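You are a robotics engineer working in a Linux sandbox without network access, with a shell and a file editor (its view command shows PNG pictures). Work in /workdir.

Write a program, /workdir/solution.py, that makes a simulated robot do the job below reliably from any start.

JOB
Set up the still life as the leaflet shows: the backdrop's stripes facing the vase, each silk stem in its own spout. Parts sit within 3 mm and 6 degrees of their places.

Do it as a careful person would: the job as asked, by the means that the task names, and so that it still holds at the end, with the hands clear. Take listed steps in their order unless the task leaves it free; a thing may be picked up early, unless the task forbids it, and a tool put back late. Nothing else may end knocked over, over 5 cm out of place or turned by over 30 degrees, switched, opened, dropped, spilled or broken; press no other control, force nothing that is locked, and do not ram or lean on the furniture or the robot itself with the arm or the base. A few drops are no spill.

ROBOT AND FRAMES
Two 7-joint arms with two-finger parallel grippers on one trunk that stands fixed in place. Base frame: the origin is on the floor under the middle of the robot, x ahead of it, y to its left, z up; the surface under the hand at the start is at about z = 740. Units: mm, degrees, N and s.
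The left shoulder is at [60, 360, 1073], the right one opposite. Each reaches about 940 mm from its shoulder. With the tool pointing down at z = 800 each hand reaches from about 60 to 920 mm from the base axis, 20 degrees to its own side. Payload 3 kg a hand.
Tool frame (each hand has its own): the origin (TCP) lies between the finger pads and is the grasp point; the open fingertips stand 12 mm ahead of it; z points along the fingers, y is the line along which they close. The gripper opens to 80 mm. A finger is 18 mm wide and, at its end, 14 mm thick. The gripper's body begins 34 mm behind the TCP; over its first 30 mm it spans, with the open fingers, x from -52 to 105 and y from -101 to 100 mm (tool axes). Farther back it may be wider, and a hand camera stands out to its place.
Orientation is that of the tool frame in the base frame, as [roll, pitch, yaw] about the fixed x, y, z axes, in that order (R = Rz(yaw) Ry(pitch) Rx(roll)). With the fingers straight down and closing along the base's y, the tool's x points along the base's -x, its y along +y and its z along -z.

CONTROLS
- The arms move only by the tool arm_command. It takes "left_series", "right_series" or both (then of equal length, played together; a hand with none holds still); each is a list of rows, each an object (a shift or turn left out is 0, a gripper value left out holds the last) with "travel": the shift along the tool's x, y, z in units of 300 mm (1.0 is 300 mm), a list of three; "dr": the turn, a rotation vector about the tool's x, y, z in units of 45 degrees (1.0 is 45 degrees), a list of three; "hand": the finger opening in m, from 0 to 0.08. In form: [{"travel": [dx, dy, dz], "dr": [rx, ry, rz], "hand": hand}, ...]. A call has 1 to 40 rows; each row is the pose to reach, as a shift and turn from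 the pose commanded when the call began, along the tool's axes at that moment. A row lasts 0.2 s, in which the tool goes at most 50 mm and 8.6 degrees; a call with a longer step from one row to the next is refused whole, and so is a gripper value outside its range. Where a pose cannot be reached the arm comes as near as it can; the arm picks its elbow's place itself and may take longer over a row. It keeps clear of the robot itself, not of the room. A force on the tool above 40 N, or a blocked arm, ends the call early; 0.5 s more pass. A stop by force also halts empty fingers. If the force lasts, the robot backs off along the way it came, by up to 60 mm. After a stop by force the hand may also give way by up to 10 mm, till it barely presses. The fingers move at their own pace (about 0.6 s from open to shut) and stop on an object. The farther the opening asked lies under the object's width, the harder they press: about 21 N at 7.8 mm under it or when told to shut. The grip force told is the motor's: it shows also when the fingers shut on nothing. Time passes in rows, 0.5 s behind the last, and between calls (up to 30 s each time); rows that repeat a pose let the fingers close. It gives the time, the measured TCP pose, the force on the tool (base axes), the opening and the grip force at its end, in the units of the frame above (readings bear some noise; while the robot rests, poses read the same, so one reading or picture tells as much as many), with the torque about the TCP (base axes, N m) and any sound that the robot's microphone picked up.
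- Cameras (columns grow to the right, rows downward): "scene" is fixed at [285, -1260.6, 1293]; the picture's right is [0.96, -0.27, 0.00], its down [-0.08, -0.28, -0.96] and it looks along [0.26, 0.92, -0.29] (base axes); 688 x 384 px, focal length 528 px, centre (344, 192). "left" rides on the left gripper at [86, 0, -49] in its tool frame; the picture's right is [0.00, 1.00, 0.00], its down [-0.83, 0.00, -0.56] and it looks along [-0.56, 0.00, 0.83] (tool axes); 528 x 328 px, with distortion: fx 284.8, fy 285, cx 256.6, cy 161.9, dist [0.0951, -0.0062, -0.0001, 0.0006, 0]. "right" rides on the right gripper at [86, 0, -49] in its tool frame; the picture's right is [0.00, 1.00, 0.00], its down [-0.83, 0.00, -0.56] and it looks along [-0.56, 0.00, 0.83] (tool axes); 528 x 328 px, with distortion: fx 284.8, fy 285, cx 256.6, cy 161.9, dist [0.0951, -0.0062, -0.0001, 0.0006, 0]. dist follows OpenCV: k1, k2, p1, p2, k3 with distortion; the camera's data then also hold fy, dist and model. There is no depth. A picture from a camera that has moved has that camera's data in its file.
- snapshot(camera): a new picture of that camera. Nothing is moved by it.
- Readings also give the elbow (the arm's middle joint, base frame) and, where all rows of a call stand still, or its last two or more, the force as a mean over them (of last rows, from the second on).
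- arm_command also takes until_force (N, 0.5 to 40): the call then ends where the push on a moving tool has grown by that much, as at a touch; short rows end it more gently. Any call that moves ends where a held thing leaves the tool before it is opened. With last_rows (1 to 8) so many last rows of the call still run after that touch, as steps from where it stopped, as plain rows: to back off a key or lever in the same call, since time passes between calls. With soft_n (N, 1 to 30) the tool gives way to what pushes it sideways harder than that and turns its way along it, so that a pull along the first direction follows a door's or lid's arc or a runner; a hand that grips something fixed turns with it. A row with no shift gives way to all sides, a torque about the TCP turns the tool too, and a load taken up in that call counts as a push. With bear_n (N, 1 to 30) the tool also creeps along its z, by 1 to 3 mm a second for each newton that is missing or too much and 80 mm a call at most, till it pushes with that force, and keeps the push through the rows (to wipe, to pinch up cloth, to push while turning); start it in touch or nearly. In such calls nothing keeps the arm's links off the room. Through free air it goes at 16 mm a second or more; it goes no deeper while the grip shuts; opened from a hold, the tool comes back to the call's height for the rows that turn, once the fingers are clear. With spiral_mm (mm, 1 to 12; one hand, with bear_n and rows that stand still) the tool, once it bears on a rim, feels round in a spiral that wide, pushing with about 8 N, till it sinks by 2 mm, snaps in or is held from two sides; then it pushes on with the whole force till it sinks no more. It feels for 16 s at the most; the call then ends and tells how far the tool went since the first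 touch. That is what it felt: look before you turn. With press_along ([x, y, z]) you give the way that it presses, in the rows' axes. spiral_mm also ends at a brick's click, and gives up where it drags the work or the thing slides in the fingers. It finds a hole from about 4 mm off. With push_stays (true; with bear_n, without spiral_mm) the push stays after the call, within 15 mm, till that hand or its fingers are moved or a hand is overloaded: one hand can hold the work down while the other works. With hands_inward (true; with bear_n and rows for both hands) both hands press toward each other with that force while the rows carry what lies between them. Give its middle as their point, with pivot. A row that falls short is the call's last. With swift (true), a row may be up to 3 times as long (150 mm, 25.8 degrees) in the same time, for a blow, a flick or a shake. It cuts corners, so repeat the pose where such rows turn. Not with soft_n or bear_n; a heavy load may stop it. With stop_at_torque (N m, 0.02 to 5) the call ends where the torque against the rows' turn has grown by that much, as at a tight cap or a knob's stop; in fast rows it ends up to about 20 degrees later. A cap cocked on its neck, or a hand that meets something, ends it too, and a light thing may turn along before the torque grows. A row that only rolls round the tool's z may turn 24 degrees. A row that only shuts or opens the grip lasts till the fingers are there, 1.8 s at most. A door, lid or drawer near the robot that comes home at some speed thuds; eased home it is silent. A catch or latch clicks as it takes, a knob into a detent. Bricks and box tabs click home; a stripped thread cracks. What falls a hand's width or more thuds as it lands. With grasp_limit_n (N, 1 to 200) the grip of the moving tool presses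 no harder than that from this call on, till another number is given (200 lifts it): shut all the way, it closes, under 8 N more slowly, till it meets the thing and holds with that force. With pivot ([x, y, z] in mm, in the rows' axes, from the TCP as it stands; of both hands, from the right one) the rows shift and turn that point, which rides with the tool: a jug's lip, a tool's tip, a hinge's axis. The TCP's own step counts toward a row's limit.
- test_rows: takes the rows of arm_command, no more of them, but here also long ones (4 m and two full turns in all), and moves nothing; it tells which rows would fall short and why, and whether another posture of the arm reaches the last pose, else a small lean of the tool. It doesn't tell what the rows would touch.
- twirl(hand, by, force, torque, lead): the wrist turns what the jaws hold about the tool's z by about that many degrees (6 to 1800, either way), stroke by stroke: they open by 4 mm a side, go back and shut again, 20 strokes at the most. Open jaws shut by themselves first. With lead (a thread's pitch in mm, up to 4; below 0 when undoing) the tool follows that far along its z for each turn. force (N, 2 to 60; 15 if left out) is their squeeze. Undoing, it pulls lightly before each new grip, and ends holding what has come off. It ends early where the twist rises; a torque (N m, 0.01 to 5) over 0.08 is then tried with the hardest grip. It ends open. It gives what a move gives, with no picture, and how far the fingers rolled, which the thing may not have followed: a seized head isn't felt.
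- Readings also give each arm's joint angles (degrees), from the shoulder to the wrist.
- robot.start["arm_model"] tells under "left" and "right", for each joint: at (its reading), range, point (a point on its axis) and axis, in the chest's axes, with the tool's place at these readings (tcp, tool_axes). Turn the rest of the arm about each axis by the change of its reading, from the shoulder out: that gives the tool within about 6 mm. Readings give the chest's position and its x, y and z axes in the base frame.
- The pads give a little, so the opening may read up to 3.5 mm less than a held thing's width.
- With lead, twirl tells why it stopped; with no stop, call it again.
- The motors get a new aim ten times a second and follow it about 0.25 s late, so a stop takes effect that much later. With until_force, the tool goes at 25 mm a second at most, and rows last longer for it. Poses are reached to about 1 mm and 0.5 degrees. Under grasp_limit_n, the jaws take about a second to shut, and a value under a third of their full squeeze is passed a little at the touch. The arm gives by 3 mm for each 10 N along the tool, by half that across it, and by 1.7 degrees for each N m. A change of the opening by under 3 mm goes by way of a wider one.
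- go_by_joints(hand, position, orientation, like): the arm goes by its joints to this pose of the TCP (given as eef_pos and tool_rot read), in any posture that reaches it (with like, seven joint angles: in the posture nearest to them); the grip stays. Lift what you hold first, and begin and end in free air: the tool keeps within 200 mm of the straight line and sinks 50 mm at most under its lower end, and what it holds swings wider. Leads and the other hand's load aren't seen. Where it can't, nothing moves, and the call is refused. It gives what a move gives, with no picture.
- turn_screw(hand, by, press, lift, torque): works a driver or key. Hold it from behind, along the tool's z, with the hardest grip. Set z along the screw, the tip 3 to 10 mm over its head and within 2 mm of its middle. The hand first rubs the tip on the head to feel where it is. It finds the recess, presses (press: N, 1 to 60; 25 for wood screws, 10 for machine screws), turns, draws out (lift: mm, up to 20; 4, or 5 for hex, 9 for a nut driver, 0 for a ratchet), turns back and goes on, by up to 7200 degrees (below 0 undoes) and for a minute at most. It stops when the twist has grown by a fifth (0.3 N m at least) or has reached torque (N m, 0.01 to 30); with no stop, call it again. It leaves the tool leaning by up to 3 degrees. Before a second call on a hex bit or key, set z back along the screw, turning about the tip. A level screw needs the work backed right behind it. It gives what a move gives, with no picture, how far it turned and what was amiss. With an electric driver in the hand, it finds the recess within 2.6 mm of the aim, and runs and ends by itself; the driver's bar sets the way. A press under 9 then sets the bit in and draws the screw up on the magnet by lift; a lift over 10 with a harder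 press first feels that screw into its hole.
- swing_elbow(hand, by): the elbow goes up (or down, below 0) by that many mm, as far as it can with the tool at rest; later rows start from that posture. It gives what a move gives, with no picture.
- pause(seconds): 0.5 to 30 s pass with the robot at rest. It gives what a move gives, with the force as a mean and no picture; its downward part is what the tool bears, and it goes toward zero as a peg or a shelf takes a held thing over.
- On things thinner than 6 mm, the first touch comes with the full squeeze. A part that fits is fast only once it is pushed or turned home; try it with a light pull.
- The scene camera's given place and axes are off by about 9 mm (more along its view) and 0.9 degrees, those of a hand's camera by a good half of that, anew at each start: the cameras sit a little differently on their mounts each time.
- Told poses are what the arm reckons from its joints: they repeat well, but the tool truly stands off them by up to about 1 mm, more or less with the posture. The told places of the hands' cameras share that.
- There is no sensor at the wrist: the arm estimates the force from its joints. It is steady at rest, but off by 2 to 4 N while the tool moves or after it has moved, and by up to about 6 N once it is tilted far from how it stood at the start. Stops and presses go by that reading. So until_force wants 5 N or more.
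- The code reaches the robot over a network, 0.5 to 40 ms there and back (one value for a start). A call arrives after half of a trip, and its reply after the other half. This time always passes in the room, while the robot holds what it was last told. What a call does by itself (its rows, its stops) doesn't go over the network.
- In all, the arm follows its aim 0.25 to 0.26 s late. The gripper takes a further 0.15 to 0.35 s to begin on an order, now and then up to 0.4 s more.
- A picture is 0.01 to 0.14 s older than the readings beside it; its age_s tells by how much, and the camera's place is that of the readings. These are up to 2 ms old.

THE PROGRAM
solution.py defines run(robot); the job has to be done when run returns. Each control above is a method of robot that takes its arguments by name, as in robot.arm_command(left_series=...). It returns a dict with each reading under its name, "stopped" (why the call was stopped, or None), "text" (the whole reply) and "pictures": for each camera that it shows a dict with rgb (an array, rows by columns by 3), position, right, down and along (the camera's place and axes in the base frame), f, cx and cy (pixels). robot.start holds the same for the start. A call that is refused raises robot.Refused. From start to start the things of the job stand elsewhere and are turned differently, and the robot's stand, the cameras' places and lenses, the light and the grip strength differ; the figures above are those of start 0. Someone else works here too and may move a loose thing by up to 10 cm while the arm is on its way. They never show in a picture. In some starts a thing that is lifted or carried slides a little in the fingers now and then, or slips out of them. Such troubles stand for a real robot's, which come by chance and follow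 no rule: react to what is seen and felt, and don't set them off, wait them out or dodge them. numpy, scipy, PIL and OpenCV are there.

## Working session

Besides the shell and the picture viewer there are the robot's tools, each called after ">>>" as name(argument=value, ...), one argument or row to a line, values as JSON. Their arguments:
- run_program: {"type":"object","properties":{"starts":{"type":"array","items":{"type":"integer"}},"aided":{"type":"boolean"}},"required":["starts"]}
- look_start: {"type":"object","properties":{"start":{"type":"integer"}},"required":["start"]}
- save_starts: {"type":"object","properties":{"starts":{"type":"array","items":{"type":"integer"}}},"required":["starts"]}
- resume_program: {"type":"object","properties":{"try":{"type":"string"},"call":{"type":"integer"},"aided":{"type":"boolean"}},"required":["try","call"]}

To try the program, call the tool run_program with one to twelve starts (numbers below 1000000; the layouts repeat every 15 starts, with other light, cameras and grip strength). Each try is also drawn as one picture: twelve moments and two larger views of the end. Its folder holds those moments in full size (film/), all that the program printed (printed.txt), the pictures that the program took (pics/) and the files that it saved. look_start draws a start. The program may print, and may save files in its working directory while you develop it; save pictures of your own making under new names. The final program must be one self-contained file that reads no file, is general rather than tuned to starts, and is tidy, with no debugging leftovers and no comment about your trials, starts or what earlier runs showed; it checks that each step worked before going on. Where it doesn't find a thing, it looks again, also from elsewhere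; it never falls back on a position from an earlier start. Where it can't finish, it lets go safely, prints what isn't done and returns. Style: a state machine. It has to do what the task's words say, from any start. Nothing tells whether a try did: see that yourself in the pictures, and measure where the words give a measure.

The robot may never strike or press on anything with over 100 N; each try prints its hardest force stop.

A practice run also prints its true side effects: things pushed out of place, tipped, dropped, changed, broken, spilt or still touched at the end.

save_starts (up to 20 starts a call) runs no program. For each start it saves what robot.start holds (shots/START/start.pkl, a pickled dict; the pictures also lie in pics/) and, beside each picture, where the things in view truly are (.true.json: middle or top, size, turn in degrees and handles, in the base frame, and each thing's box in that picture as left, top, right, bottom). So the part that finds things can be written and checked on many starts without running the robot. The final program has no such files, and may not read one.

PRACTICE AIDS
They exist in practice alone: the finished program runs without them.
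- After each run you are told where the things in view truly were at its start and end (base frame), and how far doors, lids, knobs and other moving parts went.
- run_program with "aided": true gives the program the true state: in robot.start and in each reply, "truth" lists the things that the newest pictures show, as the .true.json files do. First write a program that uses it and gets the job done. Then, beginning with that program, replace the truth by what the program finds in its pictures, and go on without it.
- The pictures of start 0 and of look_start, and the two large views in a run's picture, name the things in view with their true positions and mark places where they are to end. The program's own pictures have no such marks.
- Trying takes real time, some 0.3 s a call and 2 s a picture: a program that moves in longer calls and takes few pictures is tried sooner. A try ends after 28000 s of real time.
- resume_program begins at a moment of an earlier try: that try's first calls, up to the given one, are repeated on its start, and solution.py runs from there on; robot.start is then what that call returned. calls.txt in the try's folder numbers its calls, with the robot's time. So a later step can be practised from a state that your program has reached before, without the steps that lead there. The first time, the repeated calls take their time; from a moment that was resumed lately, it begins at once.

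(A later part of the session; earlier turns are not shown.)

>>> run_program(
  starts=[225,226,228,229,230,231,232,233,235,236,238,239],
  aided=true,
)

```text
start 225: the program ran to its end; ended at 1041 s after 683 calls; force stops 0; side effects: none; picture: runs/019_start225/film.png
truly, at the start (base frame, mm): striped backdrop middle [605.0, 315.0, 877.0], turned 0.0 degrees; flat vase middle [483.0, -76.0, 796.0], turned 134.0 degrees; five spout lid middle [530.0, -335.0, 776.0], turned -21.0 degrees; silk fern middle [665.0, 200.0, 835.0], turned -90.0 degrees; silk daisy middle [433.0, 67.0, 754.0], turned 86.0 degrees; silk rose middle [448.0, 132.0, 759.0], turned 4.0 degrees; silk poppy middle [823.0, 125.0, 753.0], turned 149.0 degrees; silk leaf sprig middle [544.0, 200.0, 834.0], turned -90.0 degrees; still life stage middle [655.0, -25.0, 771.0], turned -90.0 degrees; still life board middle [605.0, -25.0, 766.0], turned -90.0 degrees
truly, at the end (base frame, mm): striped backdrop middle [715.0, -24.0, 893.0], turned -90.0 degrees; flat vase middle [633.0, -25.0, 812.0], turned 94.0 degrees; five spout lid middle [633.0, -25.0, 871.0], turned 96.0 degrees; silk fern middle [665.0, 200.0, 835.0], turned -90.0 degrees; silk daisy middle [629.0, 16.0, 935.0], turned 101.0 degrees; silk rose middle [632.0, -27.0, 934.0], turned 14.0 degrees; silk poppy middle [638.0, -66.0, 938.0], turned 148.0 degrees; silk leaf sprig middle [643.0, -99.0, 927.0], turned -73.0 degrees
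the vase is not where it should be
grasp: the fingers read 0.0 mm on the sprig
grasp: the fingers read 0.0 mm on the sprig
grasp: the fingers read 0.0 mm on the sprig
grasp: the fingers read 0.0 mm on the sprig
grasp: the fingers read 0.0 mm on the sprig
grasp: the fingers read 0.0 mm on the sprig
grasp: the fingers read 0.0 mm on the sprig
grasp: the fingers read 0.0 mm on the sprig
grasp: the fingers read 0.0 mm on the sprig
grasp: the fingers read 0.0 mm on the sprig
grasp: the fingers read 0.0 mm on the sprig
grasp: the fingers read 0.0 mm on the sprig
grasp: the fingers read 0.0 mm on the sprig
Not in place: sprig, fern
stage [654.02 -24.55 767.8 ] calls 683 real 1838

start 226: the program ran to its end; ended at 1496 s after 1067 calls; force stops 0; side effects: none; picture: runs/019_start226/film.png
truly, at the start (base frame, mm): striped backdrop middle [605.0, 265.0, 877.0], turned 0.0 degrees; flat vase middle [675.0, -320.0, 796.0], turned 78.0 degrees; five spout lid middle [463.0, -157.0, 776.0], turned -140.0 degrees; silk fern middle [665.0, 150.0, 835.0], turned -90.0 degrees; silk daisy middle [452.0, 44.0, 761.0], turned -65.0 degrees; silk rose middle [474.0, 87.0, 759.0], turned 101.0 degrees; silk poppy middle [606.0, -89.0, 778.0], turned -12.0 degrees; silk leaf sprig middle [544.0, 150.0, 834.0], turned -90.0 degrees; still life board middle [605.0, -75.0, 766.0], turned -90.0 degrees; still life stage middle [655.0, -75.0, 771.0], turned -90.0 degrees
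truly, at the end (base frame, mm): striped backdrop middle [713.0, -75.0, 893.0], turned -90.0 degrees; flat vase middle [633.0, -77.0, 812.0], turned 90.0 degrees; five spout lid middle [633.0, -77.0, 871.0], turned -89.0 degrees; silk fern middle [665.0, 150.0, 835.0], turned -90.0 degrees; silk daisy middle [632.0, -36.0, 935.0], turned -167.0 degrees; silk rose middle [634.0, -80.0, 934.0], turned -3.0 degrees; silk poppy middle [631.0, -119.0, 938.0], turned -9.0 degrees; silk leaf sprig middle [544.0, 150.0, 834.0], turned -90.0 degrees
the sprig is not where it should be
the sprig is not where it should be
the sprig is not where it should be
the sprig is not where it should be
the sprig is not where it should be
the sprig is not where it should be
the sprig is not where it should be
the sprig is not where it should be
the sprig is not where it should be
the sprig is not where it should be
the sprig is not where it should be
the sprig is not where it should be
the sprig is not where it should be
the sprig is not where it should be
Not in place: sprig, fern
stage [654.6  -74.54 768.41] calls 1067 real 2311

start 228: the program ran to its end; ended at 729 s after 497 calls; force stops 0; side effects: none; picture: runs/019_start228/film.png
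truly, at the start (base frame, mm): striped backdrop middle [605.0, 365.0, 877.0], turned 0.0 degrees; flat vase middle [651.0, -301.0, 796.0], turned 97.0 degrees; five spout lid middle [488.0, -308.0, 776.0], turned -138.0 degrees; silk fern middle [665.0, 250.0, 835.0], turned -90.0 degrees; silk daisy middle [432.0, 173.0, 754.0], turned 110.0 degrees; silk rose middle [783.0, 209.0, 757.0], turned -31.0 degrees; silk poppy middle [610.0, 288.0, 766.0], turned -63.0 degrees; silk leaf sprig middle [544.0, 250.0, 834.0], turned -90.0 degrees; still life stage middle [655.0, 25.0, 771.0], turned -90.0 degrees; still life board middle [605.0, 25.0, 766.0], turned -90.0 degrees
truly, at the end (base frame, mm): striped backdrop middle [713.0, 26.0, 893.0], turned -90.0 degrees; flat vase middle [628.0, -157.0, 780.0], turned 48.0 degrees; five spout lid middle [488.0, -308.0, 776.0], turned -138.0 degrees; silk fern middle [665.0, 250.0, 835.0], turned -90.0 degrees; silk daisy middle [432.0, 173.0, 754.0], turned 110.0 degrees; silk rose middle [589.0, -239.0, 765.0], turned 126.0 degrees; silk poppy middle [610.0, 288.0, 766.0], turned -62.0 degrees
the vase is not where it should be
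Not in place: vase, lid, rose, daisy, poppy, sprig, fern
stage [654.83  24.8  768.07] calls 497 real 1387

start 229: the program ran to its end; ended at 1123 s after 704 calls; force stops 0; side effects: none; picture: runs/019_start229/film.png
truly, at the start (base frame, mm): striped backdrop middle [605.0, 415.0, 877.0], turned 0.0 degrees; flat vase middle [476.0, -116.0, 796.0], turned 132.0 degrees; five spout lid middle [499.0, -245.0, 776.0], turned -159.0 degrees; silk fern middle [665.0, 300.0, 835.0], turned -90.0 degrees; silk daisy middle [686.0, 497.0, 753.0], turned 89.0 degrees; silk rose middle [474.0, 199.0, 759.0], turned 107.0 degrees; silk poppy middle [755.0, 367.0, 759.0], turned -171.0 degrees; silk leaf sprig middle [544.0, 300.0, 834.0], turned -90.0 degrees; still life board middle [605.0, 75.0, 766.0], turned -90.0 degrees; still life stage middle [655.0, 75.0, 771.0], turned -90.0 degrees
truly, at the end (base frame, mm): striped backdrop middle [714.0, 77.0, 893.0], turned -90.0 degrees; flat vase middle [634.0, 76.0, 812.0], turned 95.0 degrees; five spout lid middle [634.0, 76.0, 871.0], turned 96.0 degrees; silk fern middle [665.0, 300.0, 835.0], turned -90.0 degrees; silk daisy middle [629.0, 117.0, 935.0], turned 27.0 degrees; silk rose middle [636.0, 77.0, 934.0], turned 0.0 degrees; silk poppy middle [638.0, 33.0, 937.0], turned 11.0 degrees; silk leaf sprig middle [645.0, 1.0, 927.0], turned -62.0 degrees
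carry: the right arm was stopped on its way: stopped (right hand): the arm was blocked (hand on something outside); the commanded pose is now the measured one
grasp: the fingers read 0.0 mm on the sprig
grasp: the fingers read 0.0 mm on the sprig
grasp: the fingers read 0.0 mm on the sprig
grasp: the fingers read 0.0 mm on the sprig
grasp: the fingers read 0.0 mm on the sprig
grasp: the fingers read 0.0 mm on the sprig
grasp: the fingers read 0.0 mm on the sprig
grasp: the fingers read 0.0 mm on the sprig
grasp: the fingers read 0.0 mm on the sprig
grasp: the fingers read 0.0 mm on the sprig
grasp: the fingers read 0.0 mm on the sprig
grasp: the fingers read 0.0 mm on the sprig
grasp: the fingers read 0.0 mm on the sprig
Not in place: sprig, fern
stage [655.21  74.85 768.27] calls 704 real 1945

start 230: the program ran to its end; ended at 709 s after 449 calls; force stops 0; side effects: none; picture: runs/019_start230/film.png
truly, at the start (base frame, mm): striped backdrop middle [655.0, 265.0, 877.0], turned 0.0 degrees; flat vase middle [504.0, -232.0, 796.0], turned 19.0 degrees; five spout lid middle [469.0, -124.0, 771.0], turned -68.0 degrees; silk fern middle [715.0, 150.0, 835.0], turned -90.0 degrees; silk daisy middle [487.0, 6.0, 759.0], turned 179.0 degrees; silk rose middle [581.0, 0.0, 765.0], turned 71.0 degrees; silk poppy middle [848.0, -22.0, 759.0], turned -12.0 degrees; silk leaf sprig middle [594.0, 150.0, 834.0], turned -90.0 degrees; still life stage middle [705.0, -75.0, 771.0], turned -90.0 degrees; still life board middle [655.0, -75.0, 766.0], turned -90.0 degrees
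truly, at the end (base frame, mm): striped backdrop middle [763.0, -74.0, 893.0], turned -90.0 degrees; flat vase middle [683.0, -76.0, 812.0], turned 89.0 degrees; five spout lid middle [683.0, -76.0, 871.0], turned 91.0 degrees; silk fern middle [682.0, 1.0, 928.0], turned -85.0 degrees; silk daisy middle [683.0, -35.0, 935.0], turned -158.0 degrees; silk rose middle [679.0, -78.0, 934.0], turned -13.0 degrees; silk poppy middle [684.0, -119.0, 937.0], turned 76.0 degrees; silk leaf sprig middle [683.0, -152.0, 926.0], turned -93.0 degrees
The still life is set up.
stage [704.8  -75.22 768.22] calls 449 real 1417

start 231: the program ran to its end; ended at 939 s after 600 calls; force stops 0; side effects: none; picture: runs/019_start231/film.png
truly, at the start (base frame, mm): striped backdrop middle [555.0, 415.0, 877.0], turned 0.0 degrees; flat vase middle [613.0, -291.0, 796.0], turned 86.0 degrees; five spout lid middle [432.0, -243.0, 776.0], turned -118.0 degrees; silk fern middle [615.0, 300.0, 835.0], turned -90.0 degrees; silk daisy middle [397.0, 97.0, 759.0], turned -47.0 degrees; silk rose middle [647.0, 371.0, 819.0], turned -174.0 degrees; silk poppy middle [388.0, 143.0, 759.0], turned 60.0 degrees; silk leaf sprig middle [494.0, 300.0, 834.0], turned -90.0 degrees; still life stage middle [605.0, 75.0, 771.0], turned -90.0 degrees; still life board middle [555.0, 75.0, 766.0], turned -90.0 degrees
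truly, at the end (base frame, mm): striped backdrop middle [663.0, 75.0, 893.0], turned -90.0 degrees; flat vase middle [584.0, 76.0, 812.0], turned 94.0 degrees; five spout lid middle [584.0, 76.0, 871.0], turned -86.0 degrees; silk fern middle [578.0, 153.0, 928.0], turned -81.0 degrees; silk daisy middle [581.0, 117.0, 935.0], turned -109.0 degrees; silk rose middle [585.0, 79.0, 934.0], turned -43.0 degrees; silk poppy middle [587.0, 33.0, 937.0], turned 19.0 degrees; silk leaf sprig middle [589.0, 0.0, 927.0], turned -95.0 degrees
insert: the daisy does not go in
insert: the sprig does not go in
The still life is set up.
stage [605.65  75.41 767.72] calls 600 real 1706

start 232: the program ran to its end; ended at 1112 s after 701 calls; force stops 0; side effects: none; picture: runs/019_start232/film.png
truly, at the start (base frame, mm): striped backdrop middle [605.0, 365.0, 877.0], turned 0.0 degrees; flat vase middle [508.0, -35.0, 796.0], turned 168.0 degrees; five spout lid middle [565.0, -283.0, 776.0], turned -55.0 degrees; silk fern middle [665.0, 250.0, 835.0], turned -90.0 degrees; silk daisy middle [521.0, 318.0, 826.0], turned -12.0 degrees; silk rose middle [529.0, 131.0, 765.0], turned 90.0 degrees; silk poppy middle [819.0, 161.0, 753.0], turned 42.0 degrees; silk leaf sprig middle [544.0, 250.0, 833.0], turned -93.0 degrees
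truly, at the end (base frame, mm): striped backdrop middle [716.0, 27.0, 893.0], turned -90.0 degrees; flat vase middle [633.0, 25.0, 812.0], turned 94.0 degrees; five spout lid middle [633.0, 25.0, 871.0], turned 96.0 degrees; silk fern middle [665.0, 250.0, 835.0], turned -90.0 degrees; silk daisy middle [628.0, 66.0, 935.0], turned 35.0 degrees; silk rose middle [634.0, 22.0, 934.0], turned 10.0 degrees; silk poppy middle [637.0, -18.0, 937.0], turned 11.0 degrees; silk leaf sprig middle [642.0, -50.0, 927.0], turned -61.0 degrees
carry: the left arm was stopped on its way: stopped (left hand): the held thing left the tool; the commanded pose is now the measured one
the poppy is not where it should be
carry: the right arm was stopped on its way: stopped (right hand): the arm was blocked (hand on something outside); the commanded pose is now the measured one
grasp: the fingers read 0.0 mm on the sprig
grasp: the fingers read 0.0 mm on the sprig
grasp: the fingers read 0.0 mm on the sprig
grasp: the fingers read 0.0 mm on the sprig
grasp: the fingers read 0.0 mm on the sprig
grasp: the fingers read 0.0 mm on the sprig
grasp: the fingers read 0.0 mm on the sprig
grasp: the fingers read 0.0 mm on the sprig
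grasp: the fingers read 0.0 mm on the sprig
grasp: the fingers read 0.0 mm on the sprig
grasp: the fingers read 0.0 mm on the sprig
grasp: the fingers read 0.0 mm on the sprig
grasp: the fingers read 0.0 mm on the sprig
Not in place: sprig, fern
stage [655.23  24.51 768.31] calls 701 real 1900

start 233: the program ran to its end; ended at 1069 s after 708 calls; force stops 0; side effects: none; picture: runs/019_start233/film.png
truly, at the start (base frame, mm): striped backdrop middle [605.0, 215.0, 877.0], turned 0.0 degrees; flat vase middle [742.0, -362.0, 796.0], turned -121.0 degrees; five spout lid middle [797.0, -224.0, 768.0], turned 89.0 degrees; silk fern middle [665.0, 100.0, 835.0], turned -90.0 degrees; silk daisy middle [425.0, -26.0, 753.0], turned 94.0 degrees; silk rose middle [829.0, 158.0, 751.0], turned 60.0 degrees; silk poppy middle [527.0, -142.0, 772.0], turned 142.0 degrees; silk leaf sprig middle [544.0, 100.0, 834.0], turned -90.0 degrees; small green gouache pot middle [600.0, 602.0, 760.0], turned -81.0 degrees; small gold gouache pot middle [600.0, 668.0, 760.0], turned -90.0 degrees; small black gouache pot middle [600.0, 734.0, 760.0], turned -99.0 degrees; small lemon gouache pot middle [666.0, 602.0, 760.0], turned -90.0 degrees; small violet gouache pot middle [600.0, 800.0, 760.0], turned -108.0 degrees; still life stage middle [655.0, -125.0, 771.0], turned -90.0 degrees; small white gouache pot middle [666.0, 668.0, 760.0], turned -99.0 degrees; small cobalt gouache pot middle [666.0, 734.0, 760.0], turned -108.0 degrees
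truly, at the end (base frame, mm): striped backdrop middle [713.0, -125.0, 893.0], turned -90.0 degrees; flat vase middle [632.0, -126.0, 812.0], turned -89.0 degrees; five spout lid middle [633.0, -126.0, 871.0], turned 91.0 degrees; silk fern middle [632.0, -49.0, 928.0], turned -85.0 degrees; silk daisy middle [632.0, -85.0, 935.0], turned 86.0 degrees; silk rose middle [634.0, -130.0, 934.0], turned 122.0 degrees; silk poppy middle [633.0, -169.0, 937.0], turned 5.0 degrees; silk leaf sprig middle [634.0, -202.0, 926.0], turned -94.0 degrees
the sprig is not where it should be
the sprig is not where it should be
the sprig is not where it should be
the sprig is not where it should be
the sprig is not where it should be
The still life is set up.
stage [ 655.26 -126.06  768.11] calls 708 real 1829

start 235: the program ran to its end; ended at 1055 s after 686 calls; force stops 0; side effects: none; picture: runs/019_start235/film.png
truly, at the start (base frame, mm): striped backdrop middle [605.0, 215.0, 877.0], turned 0.0 degrees; flat vase middle [621.0, -494.0, 796.0], turned 1.0 degrees; five spout lid middle [677.0, -395.0, 776.0], turned -75.0 degrees; silk fern middle [665.0, 100.0, 835.0], turned -90.0 degrees; silk daisy middle [495.0, -195.0, 765.0], turned -169.0 degrees; silk rose middle [527.0, 18.0, 819.0], turned -104.0 degrees; silk poppy middle [541.0, -124.0, 764.0], turned 85.0 degrees; silk leaf sprig middle [544.0, 100.0, 834.0], turned -90.0 degrees; still life board middle [605.0, -125.0, 766.0], turned -90.0 degrees; still life stage middle [655.0, -125.0, 771.0], turned -90.0 degrees
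truly, at the end (base frame, mm): striped backdrop middle [713.0, -125.0, 893.0], turned -90.0 degrees; flat vase middle [633.0, -124.0, 812.0], turned 94.0 degrees; five spout lid middle [634.0, -124.0, 871.0], turned -84.0 degrees; silk fern middle [665.0, 100.0, 835.0], turned -90.0 degrees; silk daisy middle [629.0, -83.0, 935.0], turned 111.0 degrees; silk rose middle [637.0, -128.0, 934.0], turned 101.0 degrees; silk poppy middle [638.0, -167.0, 937.0], turned 27.0 degrees; silk leaf sprig middle [644.0, -199.0, 927.0], turned -49.0 degrees
align: the sprig does not come in line
grasp: the fingers read 0.0 mm on the sprig
grasp: the fingers read 0.0 mm on the sprig
grasp: the fingers read 0.0 mm on the sprig
grasp: the fingers read 0.0 mm on the sprig
the sprig is not where it should be
Not in place: sprig, fern
stage [ 654.93 -124.46  767.86] calls 686 real 1862

start 236: the program ran to its end; ended at 1097 s after 727 calls; force stops 0; side effects: none; picture: runs/019_start236/film.png
truly, at the start (base frame, mm): striped backdrop middle [655.0, 365.0, 877.0], turned 0.0 degrees; flat vase middle [491.0, -34.0, 796.0], turned -103.0 degrees; five spout lid middle [581.0, -301.0, 776.0], turned -127.0 degrees; silk fern middle [715.0, 250.0, 835.0], turned -90.0 degrees; silk daisy middle [497.0, 279.0, 759.0], turned 139.0 degrees; silk rose middle [562.0, 186.0, 765.0], turned -179.0 degrees; silk poppy middle [828.0, 210.0, 759.0], turned -7.0 degrees; silk leaf sprig middle [594.0, 250.0, 834.0], turned -90.0 degrees; still life board middle [655.0, 25.0, 766.0], turned -90.0 degrees; still life stage middle [705.0, 25.0, 771.0], turned -90.0 degrees
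truly, at the end (base frame, mm): striped backdrop middle [769.0, 24.0, 893.0], turned -90.0 degrees; flat vase middle [683.0, 25.0, 812.0], turned -86.0 degrees; five spout lid middle [683.0, 25.0, 871.0], turned 96.0 degrees; silk fern middle [715.0, 250.0, 835.0], turned -90.0 degrees; silk daisy middle [678.0, 66.0, 936.0], turned 130.0 degrees; silk rose middle [686.0, 24.0, 934.0], turned 11.0 degrees; silk poppy middle [688.0, -17.0, 938.0], turned 102.0 degrees; silk leaf sprig middle [694.0, -50.0, 927.0], turned -45.0 degrees
the poppy is not where it should be
the lid is not where it should be
the sprig is not where it should be
grasp: the fingers read 0.0 mm on the sprig
grasp: the fingers read 0.0 mm on the sprig
grasp: the fingers read 0.0 mm on the sprig
grasp: the fingers read 0.0 mm on the sprig
grasp: the fingers read 0.0 mm on the sprig
grasp: the fingers read 0.0 mm on the sprig
grasp: the fingers read 0.0 mm on the sprig
grasp: the fingers read 0.0 mm on the sprig
grasp: the fingers read 0.0 mm on the sprig
grasp: the fingers read 0.0 mm on the sprig
grasp: the fingers read 0.0 mm on the sprig
grasp: the fingers read 0.0 mm on the sprig
Not in place: sprig, fern
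stage [704.4   24.9  768.25] calls 727 real 1822

start 238: the program ran to its end; ended at 689 s after 447 calls; force stops 0; side effects: sl sprig is still touched; picture: runs/019_start238/film.png
truly, at the start (base frame, mm): striped backdrop middle [655.0, 315.0, 877.0], turned 0.0 degrees; flat vase middle [752.0, -376.0, 796.0], turned -151.0 degrees; five spout lid middle [582.0, -186.0, 776.0], turned -105.0 degrees; silk fern middle [715.0, 200.0, 835.0], turned -90.0 degrees; silk daisy middle [561.0, -33.0, 765.0], turned -141.0 degrees; silk rose middle [520.0, 113.0, 758.0], turned 104.0 degrees; silk poppy middle [661.0, 388.0, 753.0], turned -74.0 degrees; silk leaf sprig middle [594.0, 200.0, 834.0], turned -90.0 degrees; still life stage middle [705.0, -25.0, 771.0], turned -90.0 degrees; still life board middle [655.0, -25.0, 766.0], turned -90.0 degrees; flower leaflet middle [974.0, -290.0, 873.0], turned -88.0 degrees
truly, at the end (base frame, mm): striped backdrop middle [763.0, -26.0, 893.0], turned -90.0 degrees; flat vase middle [682.0, -25.0, 812.0], turned -90.0 degrees; five spout lid middle [681.0, -25.0, 871.0], turned 91.0 degrees; silk fern middle [715.0, 200.0, 835.0], turned -90.0 degrees; silk daisy middle [680.0, 16.0, 936.0], turned 116.0 degrees; silk rose middle [681.0, -22.0, 934.0], turned 6.0 degrees; silk poppy middle [681.0, -67.0, 938.0], turned 123.0 degrees; silk leaf sprig middle [682.0, -128.0, 970.0], turned -86.0 degrees; still life stage middle [705.0, -25.0, 771.0], turned -90.0 degrees; still life board middle [655.0, -25.0, 766.0], turned -90.0 degrees; flower leaflet middle [974.0, -290.0, 873.0], turned -88.0 degrees
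the lid is not where it should be
the sprig is not where it should be
Traceback (most recent call last):
  File "solution.py", line 2136, in run
    try: j.run()
         ~~~~~^^
  File "solution.py", line 1762, in run
    state = state()
  File "solution.py", line 2123, in g
    return f(self)
  File "solution.py", line 1960, in align
    self.measure_hold(first)
    ~~~~~~~~~~~~~~~~~^^^^^^^
  File "solution.py", line 1947, in measure_hold
    seats = self.seat_of(move.name) @ np.array(move.part.twins)
            ~~~~~~~~~~~~~~~~~~~~~~~~^~~~~~~~~~~~~~~~~~~~~~~~~~~
ValueError: matmul: Input operand 0 does not have enough dimensions (has 0, gufunc core with signature (n?,k),(k,m?)->(n?,m?) requires 1)

stage [705.19 -25.15 768.87] calls 447 real 1430

start 239: the program ran to its end; ended at 1436 s after 978 calls; force stops 0; side effects: none; picture: runs/019_start239/film.png
truly, at the start (base frame, mm): striped backdrop middle [605.0, 365.0, 877.0], turned 0.0 degrees; flat vase middle [676.0, -193.0, 796.0], turned 69.0 degrees; five spout lid middle [515.0, -106.0, 776.0], turned -46.0 degrees; silk fern middle [665.0, 250.0, 835.0], turned -90.0 degrees; silk daisy middle [528.0, 12.0, 765.0], turned 2.0 degrees; silk rose middle [801.0, 107.0, 752.0], turned 179.0 degrees; silk poppy middle [536.0, 117.0, 764.0], turned 106.0 degrees; silk leaf sprig middle [544.0, 250.0, 834.0], turned -90.0 degrees; still life stage middle [655.0, 25.0, 771.0], turned -90.0 degrees; still life board middle [605.0, 25.0, 766.0], turned -90.0 degrees; flower leaflet middle [967.0, -214.0, 873.0], turned -90.0 degrees
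truly, at the end (base frame, mm): striped backdrop middle [719.0, 24.0, 893.0], turned -90.0 degrees; flat vase middle [611.0, -55.0, 796.0], turned -64.0 degrees; five spout lid middle [515.0, -106.0, 776.0], turned -46.0 degrees; silk fern middle [665.0, 250.0, 835.0], turned -90.0 degrees; silk daisy middle [528.0, 12.0, 765.0], turned 2.0 degrees; silk rose middle [512.0, -232.0, 764.0], turned 176.0 degrees; silk poppy middle [536.0, 117.0, 764.0], turned 106.0 degrees; silk leaf sprig middle [544.0, 250.0, 834.0], turned -90.0 degrees
the vase is not where it should be
Not in place: vase, lid, rose, daisy, poppy, sprig, fern
stage [655.15  25.36 767.81] calls 978 real 2172
```

```bash
cd /workdir/dev; ./lg 019_start225 'inspect_part.*sprig' 200 150| grep -v 'fit.* sprig' | head -52; grep -h 'place vase\|place lid' ../runs/019_start225/debug.txt
```

```text
inspect_part #395 t586 r1207 cpu38 sprig right seat c151 o11 hold[-0.9 -2.6 65.2] z[0.31 0.86 -0.41]
 . view 107 right az25 el20 eye [-274. 145. 114.]
 . view 108 right az-26 el20 eye [-276. 299. 112.]
fetch #404 t606 r1237 cpu39 sprig right seat c146 o11 hold[-0.9 -2.6 65.2] z[0.31 0.86 -0.41]
 . #405 cmd right rows5 op10.9 F[-0.2, 3.1, -2.3] M[0.06, -0.36, -0.26] 
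 . view 109 right az65 el56 eye [-141. 166. 171.]
grasp #410 t617 r1253 cpu39 
 . #411 cmd right rows4 op10.9 F[0.4, 2.0, -0.6] M[0.03, 0.16, 0.05] 
 . #412 cmd right rows10 op10.9 F[1.0, 1.5, -0.8] M[0.16, 0.15, 0.05] 
 . #413 cmd right rows5 op4.2 F[2.4, 1.3, -0.5] M[0.1, 0.13, 0.03] 
 . #414 cmd right rows6 op4.2 F[1.5, 1.8, -1.2] M[0.14, 0.26, 0.14] 
carry #414 t624 r1271 cpu39 sprig right seat c146 o11 hold[-0.8 -2.7 65.3] z[0.31 0.86 -0.4]
 . #415 carry to [-150. 140. 199.] 
 . #416 carry to [-154. -196. 120.] 
 . #417 carry to [-29. -107. 209.] 
align #417 t630 r1284 cpu39 
 . view 110 left az-30 el10 eye [-188. 43. 168.]
 . view 111 left az-80 el22 eye [-59. 121. 205.]
 . view 112 right az76 el23 eye [-38. -170. 271.]
 . fit#116 lid v[110, 111, 112] sh0.79 met[85, 86, 0] d[0.5 -0.4 0.] r[0. -0. -0.8] [-21.8 0.5 80.5] z[0. -0. 1.] y[0.07 1. 0.]
 . #427 cmd right rows12 op4.2 F[0.9, 0.9, -0.8] M[0.33, 0.04, 0.06] 
 . view 113 left az-80 el22 eye [-59. 121. 205.]
 . view 114 right az69 el23 eye [-44. -155. 249.]
 . fit#122 lid v[113, 114] sh0.76 met[84, 0] d[0. -0. 0.] r[0. -0. -0.] [-21.8 0.5 80.5] z[0. -0. 1.] y[0.07 1. 0.]
insert #429 t646 r1326 cpu41 sprig right seat c146 o11 hold[-1.8 -1.5 63.5] z[0.47 0.8 -0.37]
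 . #430 cmd right rows24 op4.2 F[0.8, -0.6, 1.3] M[0.39, 0.07, 0.14] 
 . #431 cmd right rows5 op11.2 F[-1.5, 0.5, -2.1] M[0.4, 0.1, -0.07] 
 . #432 cmd right rows6 op11.2 F[0.3, 2.8, -2.0] M[0.47, 0.08, -0.03] 
check #432 t655 r1348 cpu41 
 . view 115 left az-80 el22 eye [-59. 121. 205.]
 . view 116 right az68 el23 eye [-70. -176. 214.]
 . view 117 left az-50 el10 eye [-148. 89. 171.]
 . fit#128 lid v[115, 116, 117] sh0.66 met[81, 46, 94] d[0. -0. 0.] r[0. -0. -0.] [-21.8 0.5 80.5] z[0. -0. 1.] y[0.07 1. 0.]
choose #440 t669 r1376 cpu42 
 . place sprig [-22.1 -27.1 99.1] z[-0.07 -0.62 0.78] y[0.14 0.77 0.63] [2.1 6.1]
inspect_part #440 t669 r1376 cpu42 sprig left seat c121 o11 hold[-2.6 -0.7 61.2] z[0.88 0.24 -0.41]
 . view 118 left az-50 el20 eye [-137. 64. 210.]
 . view 119 left az0 el20 eye [-196. -64. 210.]
fetch #446 t676 r1390 cpu43 sprig left seat c111 o11 hold[-2.8 -0.8 60.6] z[0.94 0.25 -0.21]
 . #447 cmd left rows5 op10.9 F[1.3, -4.7, -0.7] M[0.47, 0.07, 0.16] 
 . view 120 left az-11 el-24 eye [-133. -51. 108.]
grasp #450 t681 r1400 cpu43 
 . #451 cmd left rows4 op10.9 F[0.2, -5.3, -2.1] M[0.27, -0.52, 0.5] 
 . #452 cmd left rows10 op10.9 F[0.6, -5.0, -1.2] M[0.46, -0.35, 0.58] 
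 . #453 cmd left rows5 op0.0 F[0.9, -6.5, -0.7] M[0.39, -0.22, 0.7] 
!! grasp: the fingers read 0.0 mm on the sprig
recover #453 t687 r1412 cpu43 
 . #454 cmd left rows5 op10.9 F[0.0, -7.0, -1.3] M[0.39, -0.29, 0.75] 
 . #455 cmd left rows9 op10.9 F[2.5, -5.3, -2.0] M[0.24, -0.36, 0.71] 
choose #455 t691 r1419 cpu43 
 . place sprig [-23.6 -41.6 119.2] z[-0.04 -0.64 0.77] y[0.16 0.75 0.64] [26.1 7.2]
inspect_part #455 t691 r1419 cpu43 sprig left seat c118 o11 hold[-2.6 -0.7 61.2] z[0.88 0.24 -0.41]
  . place vase [-175.8  -52.5  -18.6] z[0.02 0.01 1.  ] y[-0.69  0.72  0.01]  [163.6  43.6]
  . place lid [-124.7 -310.3  -14.1] z[-0.01 -0.    1.  ] y[-0.93  0.37 -0.  ]  
  . place vase [-120.5  -97.4  -15.4] z[-0.01 -0.    1.  ] y[-0.62  0.79 -0.  ]  [139.4  38.3]
  . place vase [-22.2   1.5   0.3] z[ 0. -0.  1.] y[0.06 1.   0.  ] SEATED [1.5 3.2]
  . place lid [-22.5   1.1  80.6] z[-0.02  0.    1.  ] y[ 0.08  1.   -0.  ] SEATED [0.5 1.9]
```

```bash
cd /workdir; ls dev dev/src; wc -l dev/src/*.py
```

```text
dev:
ba.py
base.py
build.sh
dv.py
ed.py
kin.py
layouts.pkl
lg
mont.py
ov.py
pl.py
src
src_old3
t1.py
t10.py
t11.py
t12.py
t13.py
t14.py
t15.py
t16.py
t2.py
t3.py
t4.py
t5.py
t6.py
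t7.py
t8.py
t9.py
vis.py
x1.py
x2.py
x3.py
x4.py
x5.py
x6.py
x7.py
x8.py
xbase.py
xlog.py

dev/src:
a_head.py
b_arm.py
c_view.py
d_parts.py
e_find.py
f_bench.py
g_plan.py
h_job.py
   109 dev/src/a_head.py
   416 dev/src/b_arm.py
   312 dev/src/c_view.py
   274 dev/src/d_parts.py
   191 dev/src/e_find.py
   240 dev/src/f_bench.py
   198 dev/src/g_plan.py
   322 dev/src/h_job.py
  2062 total
```

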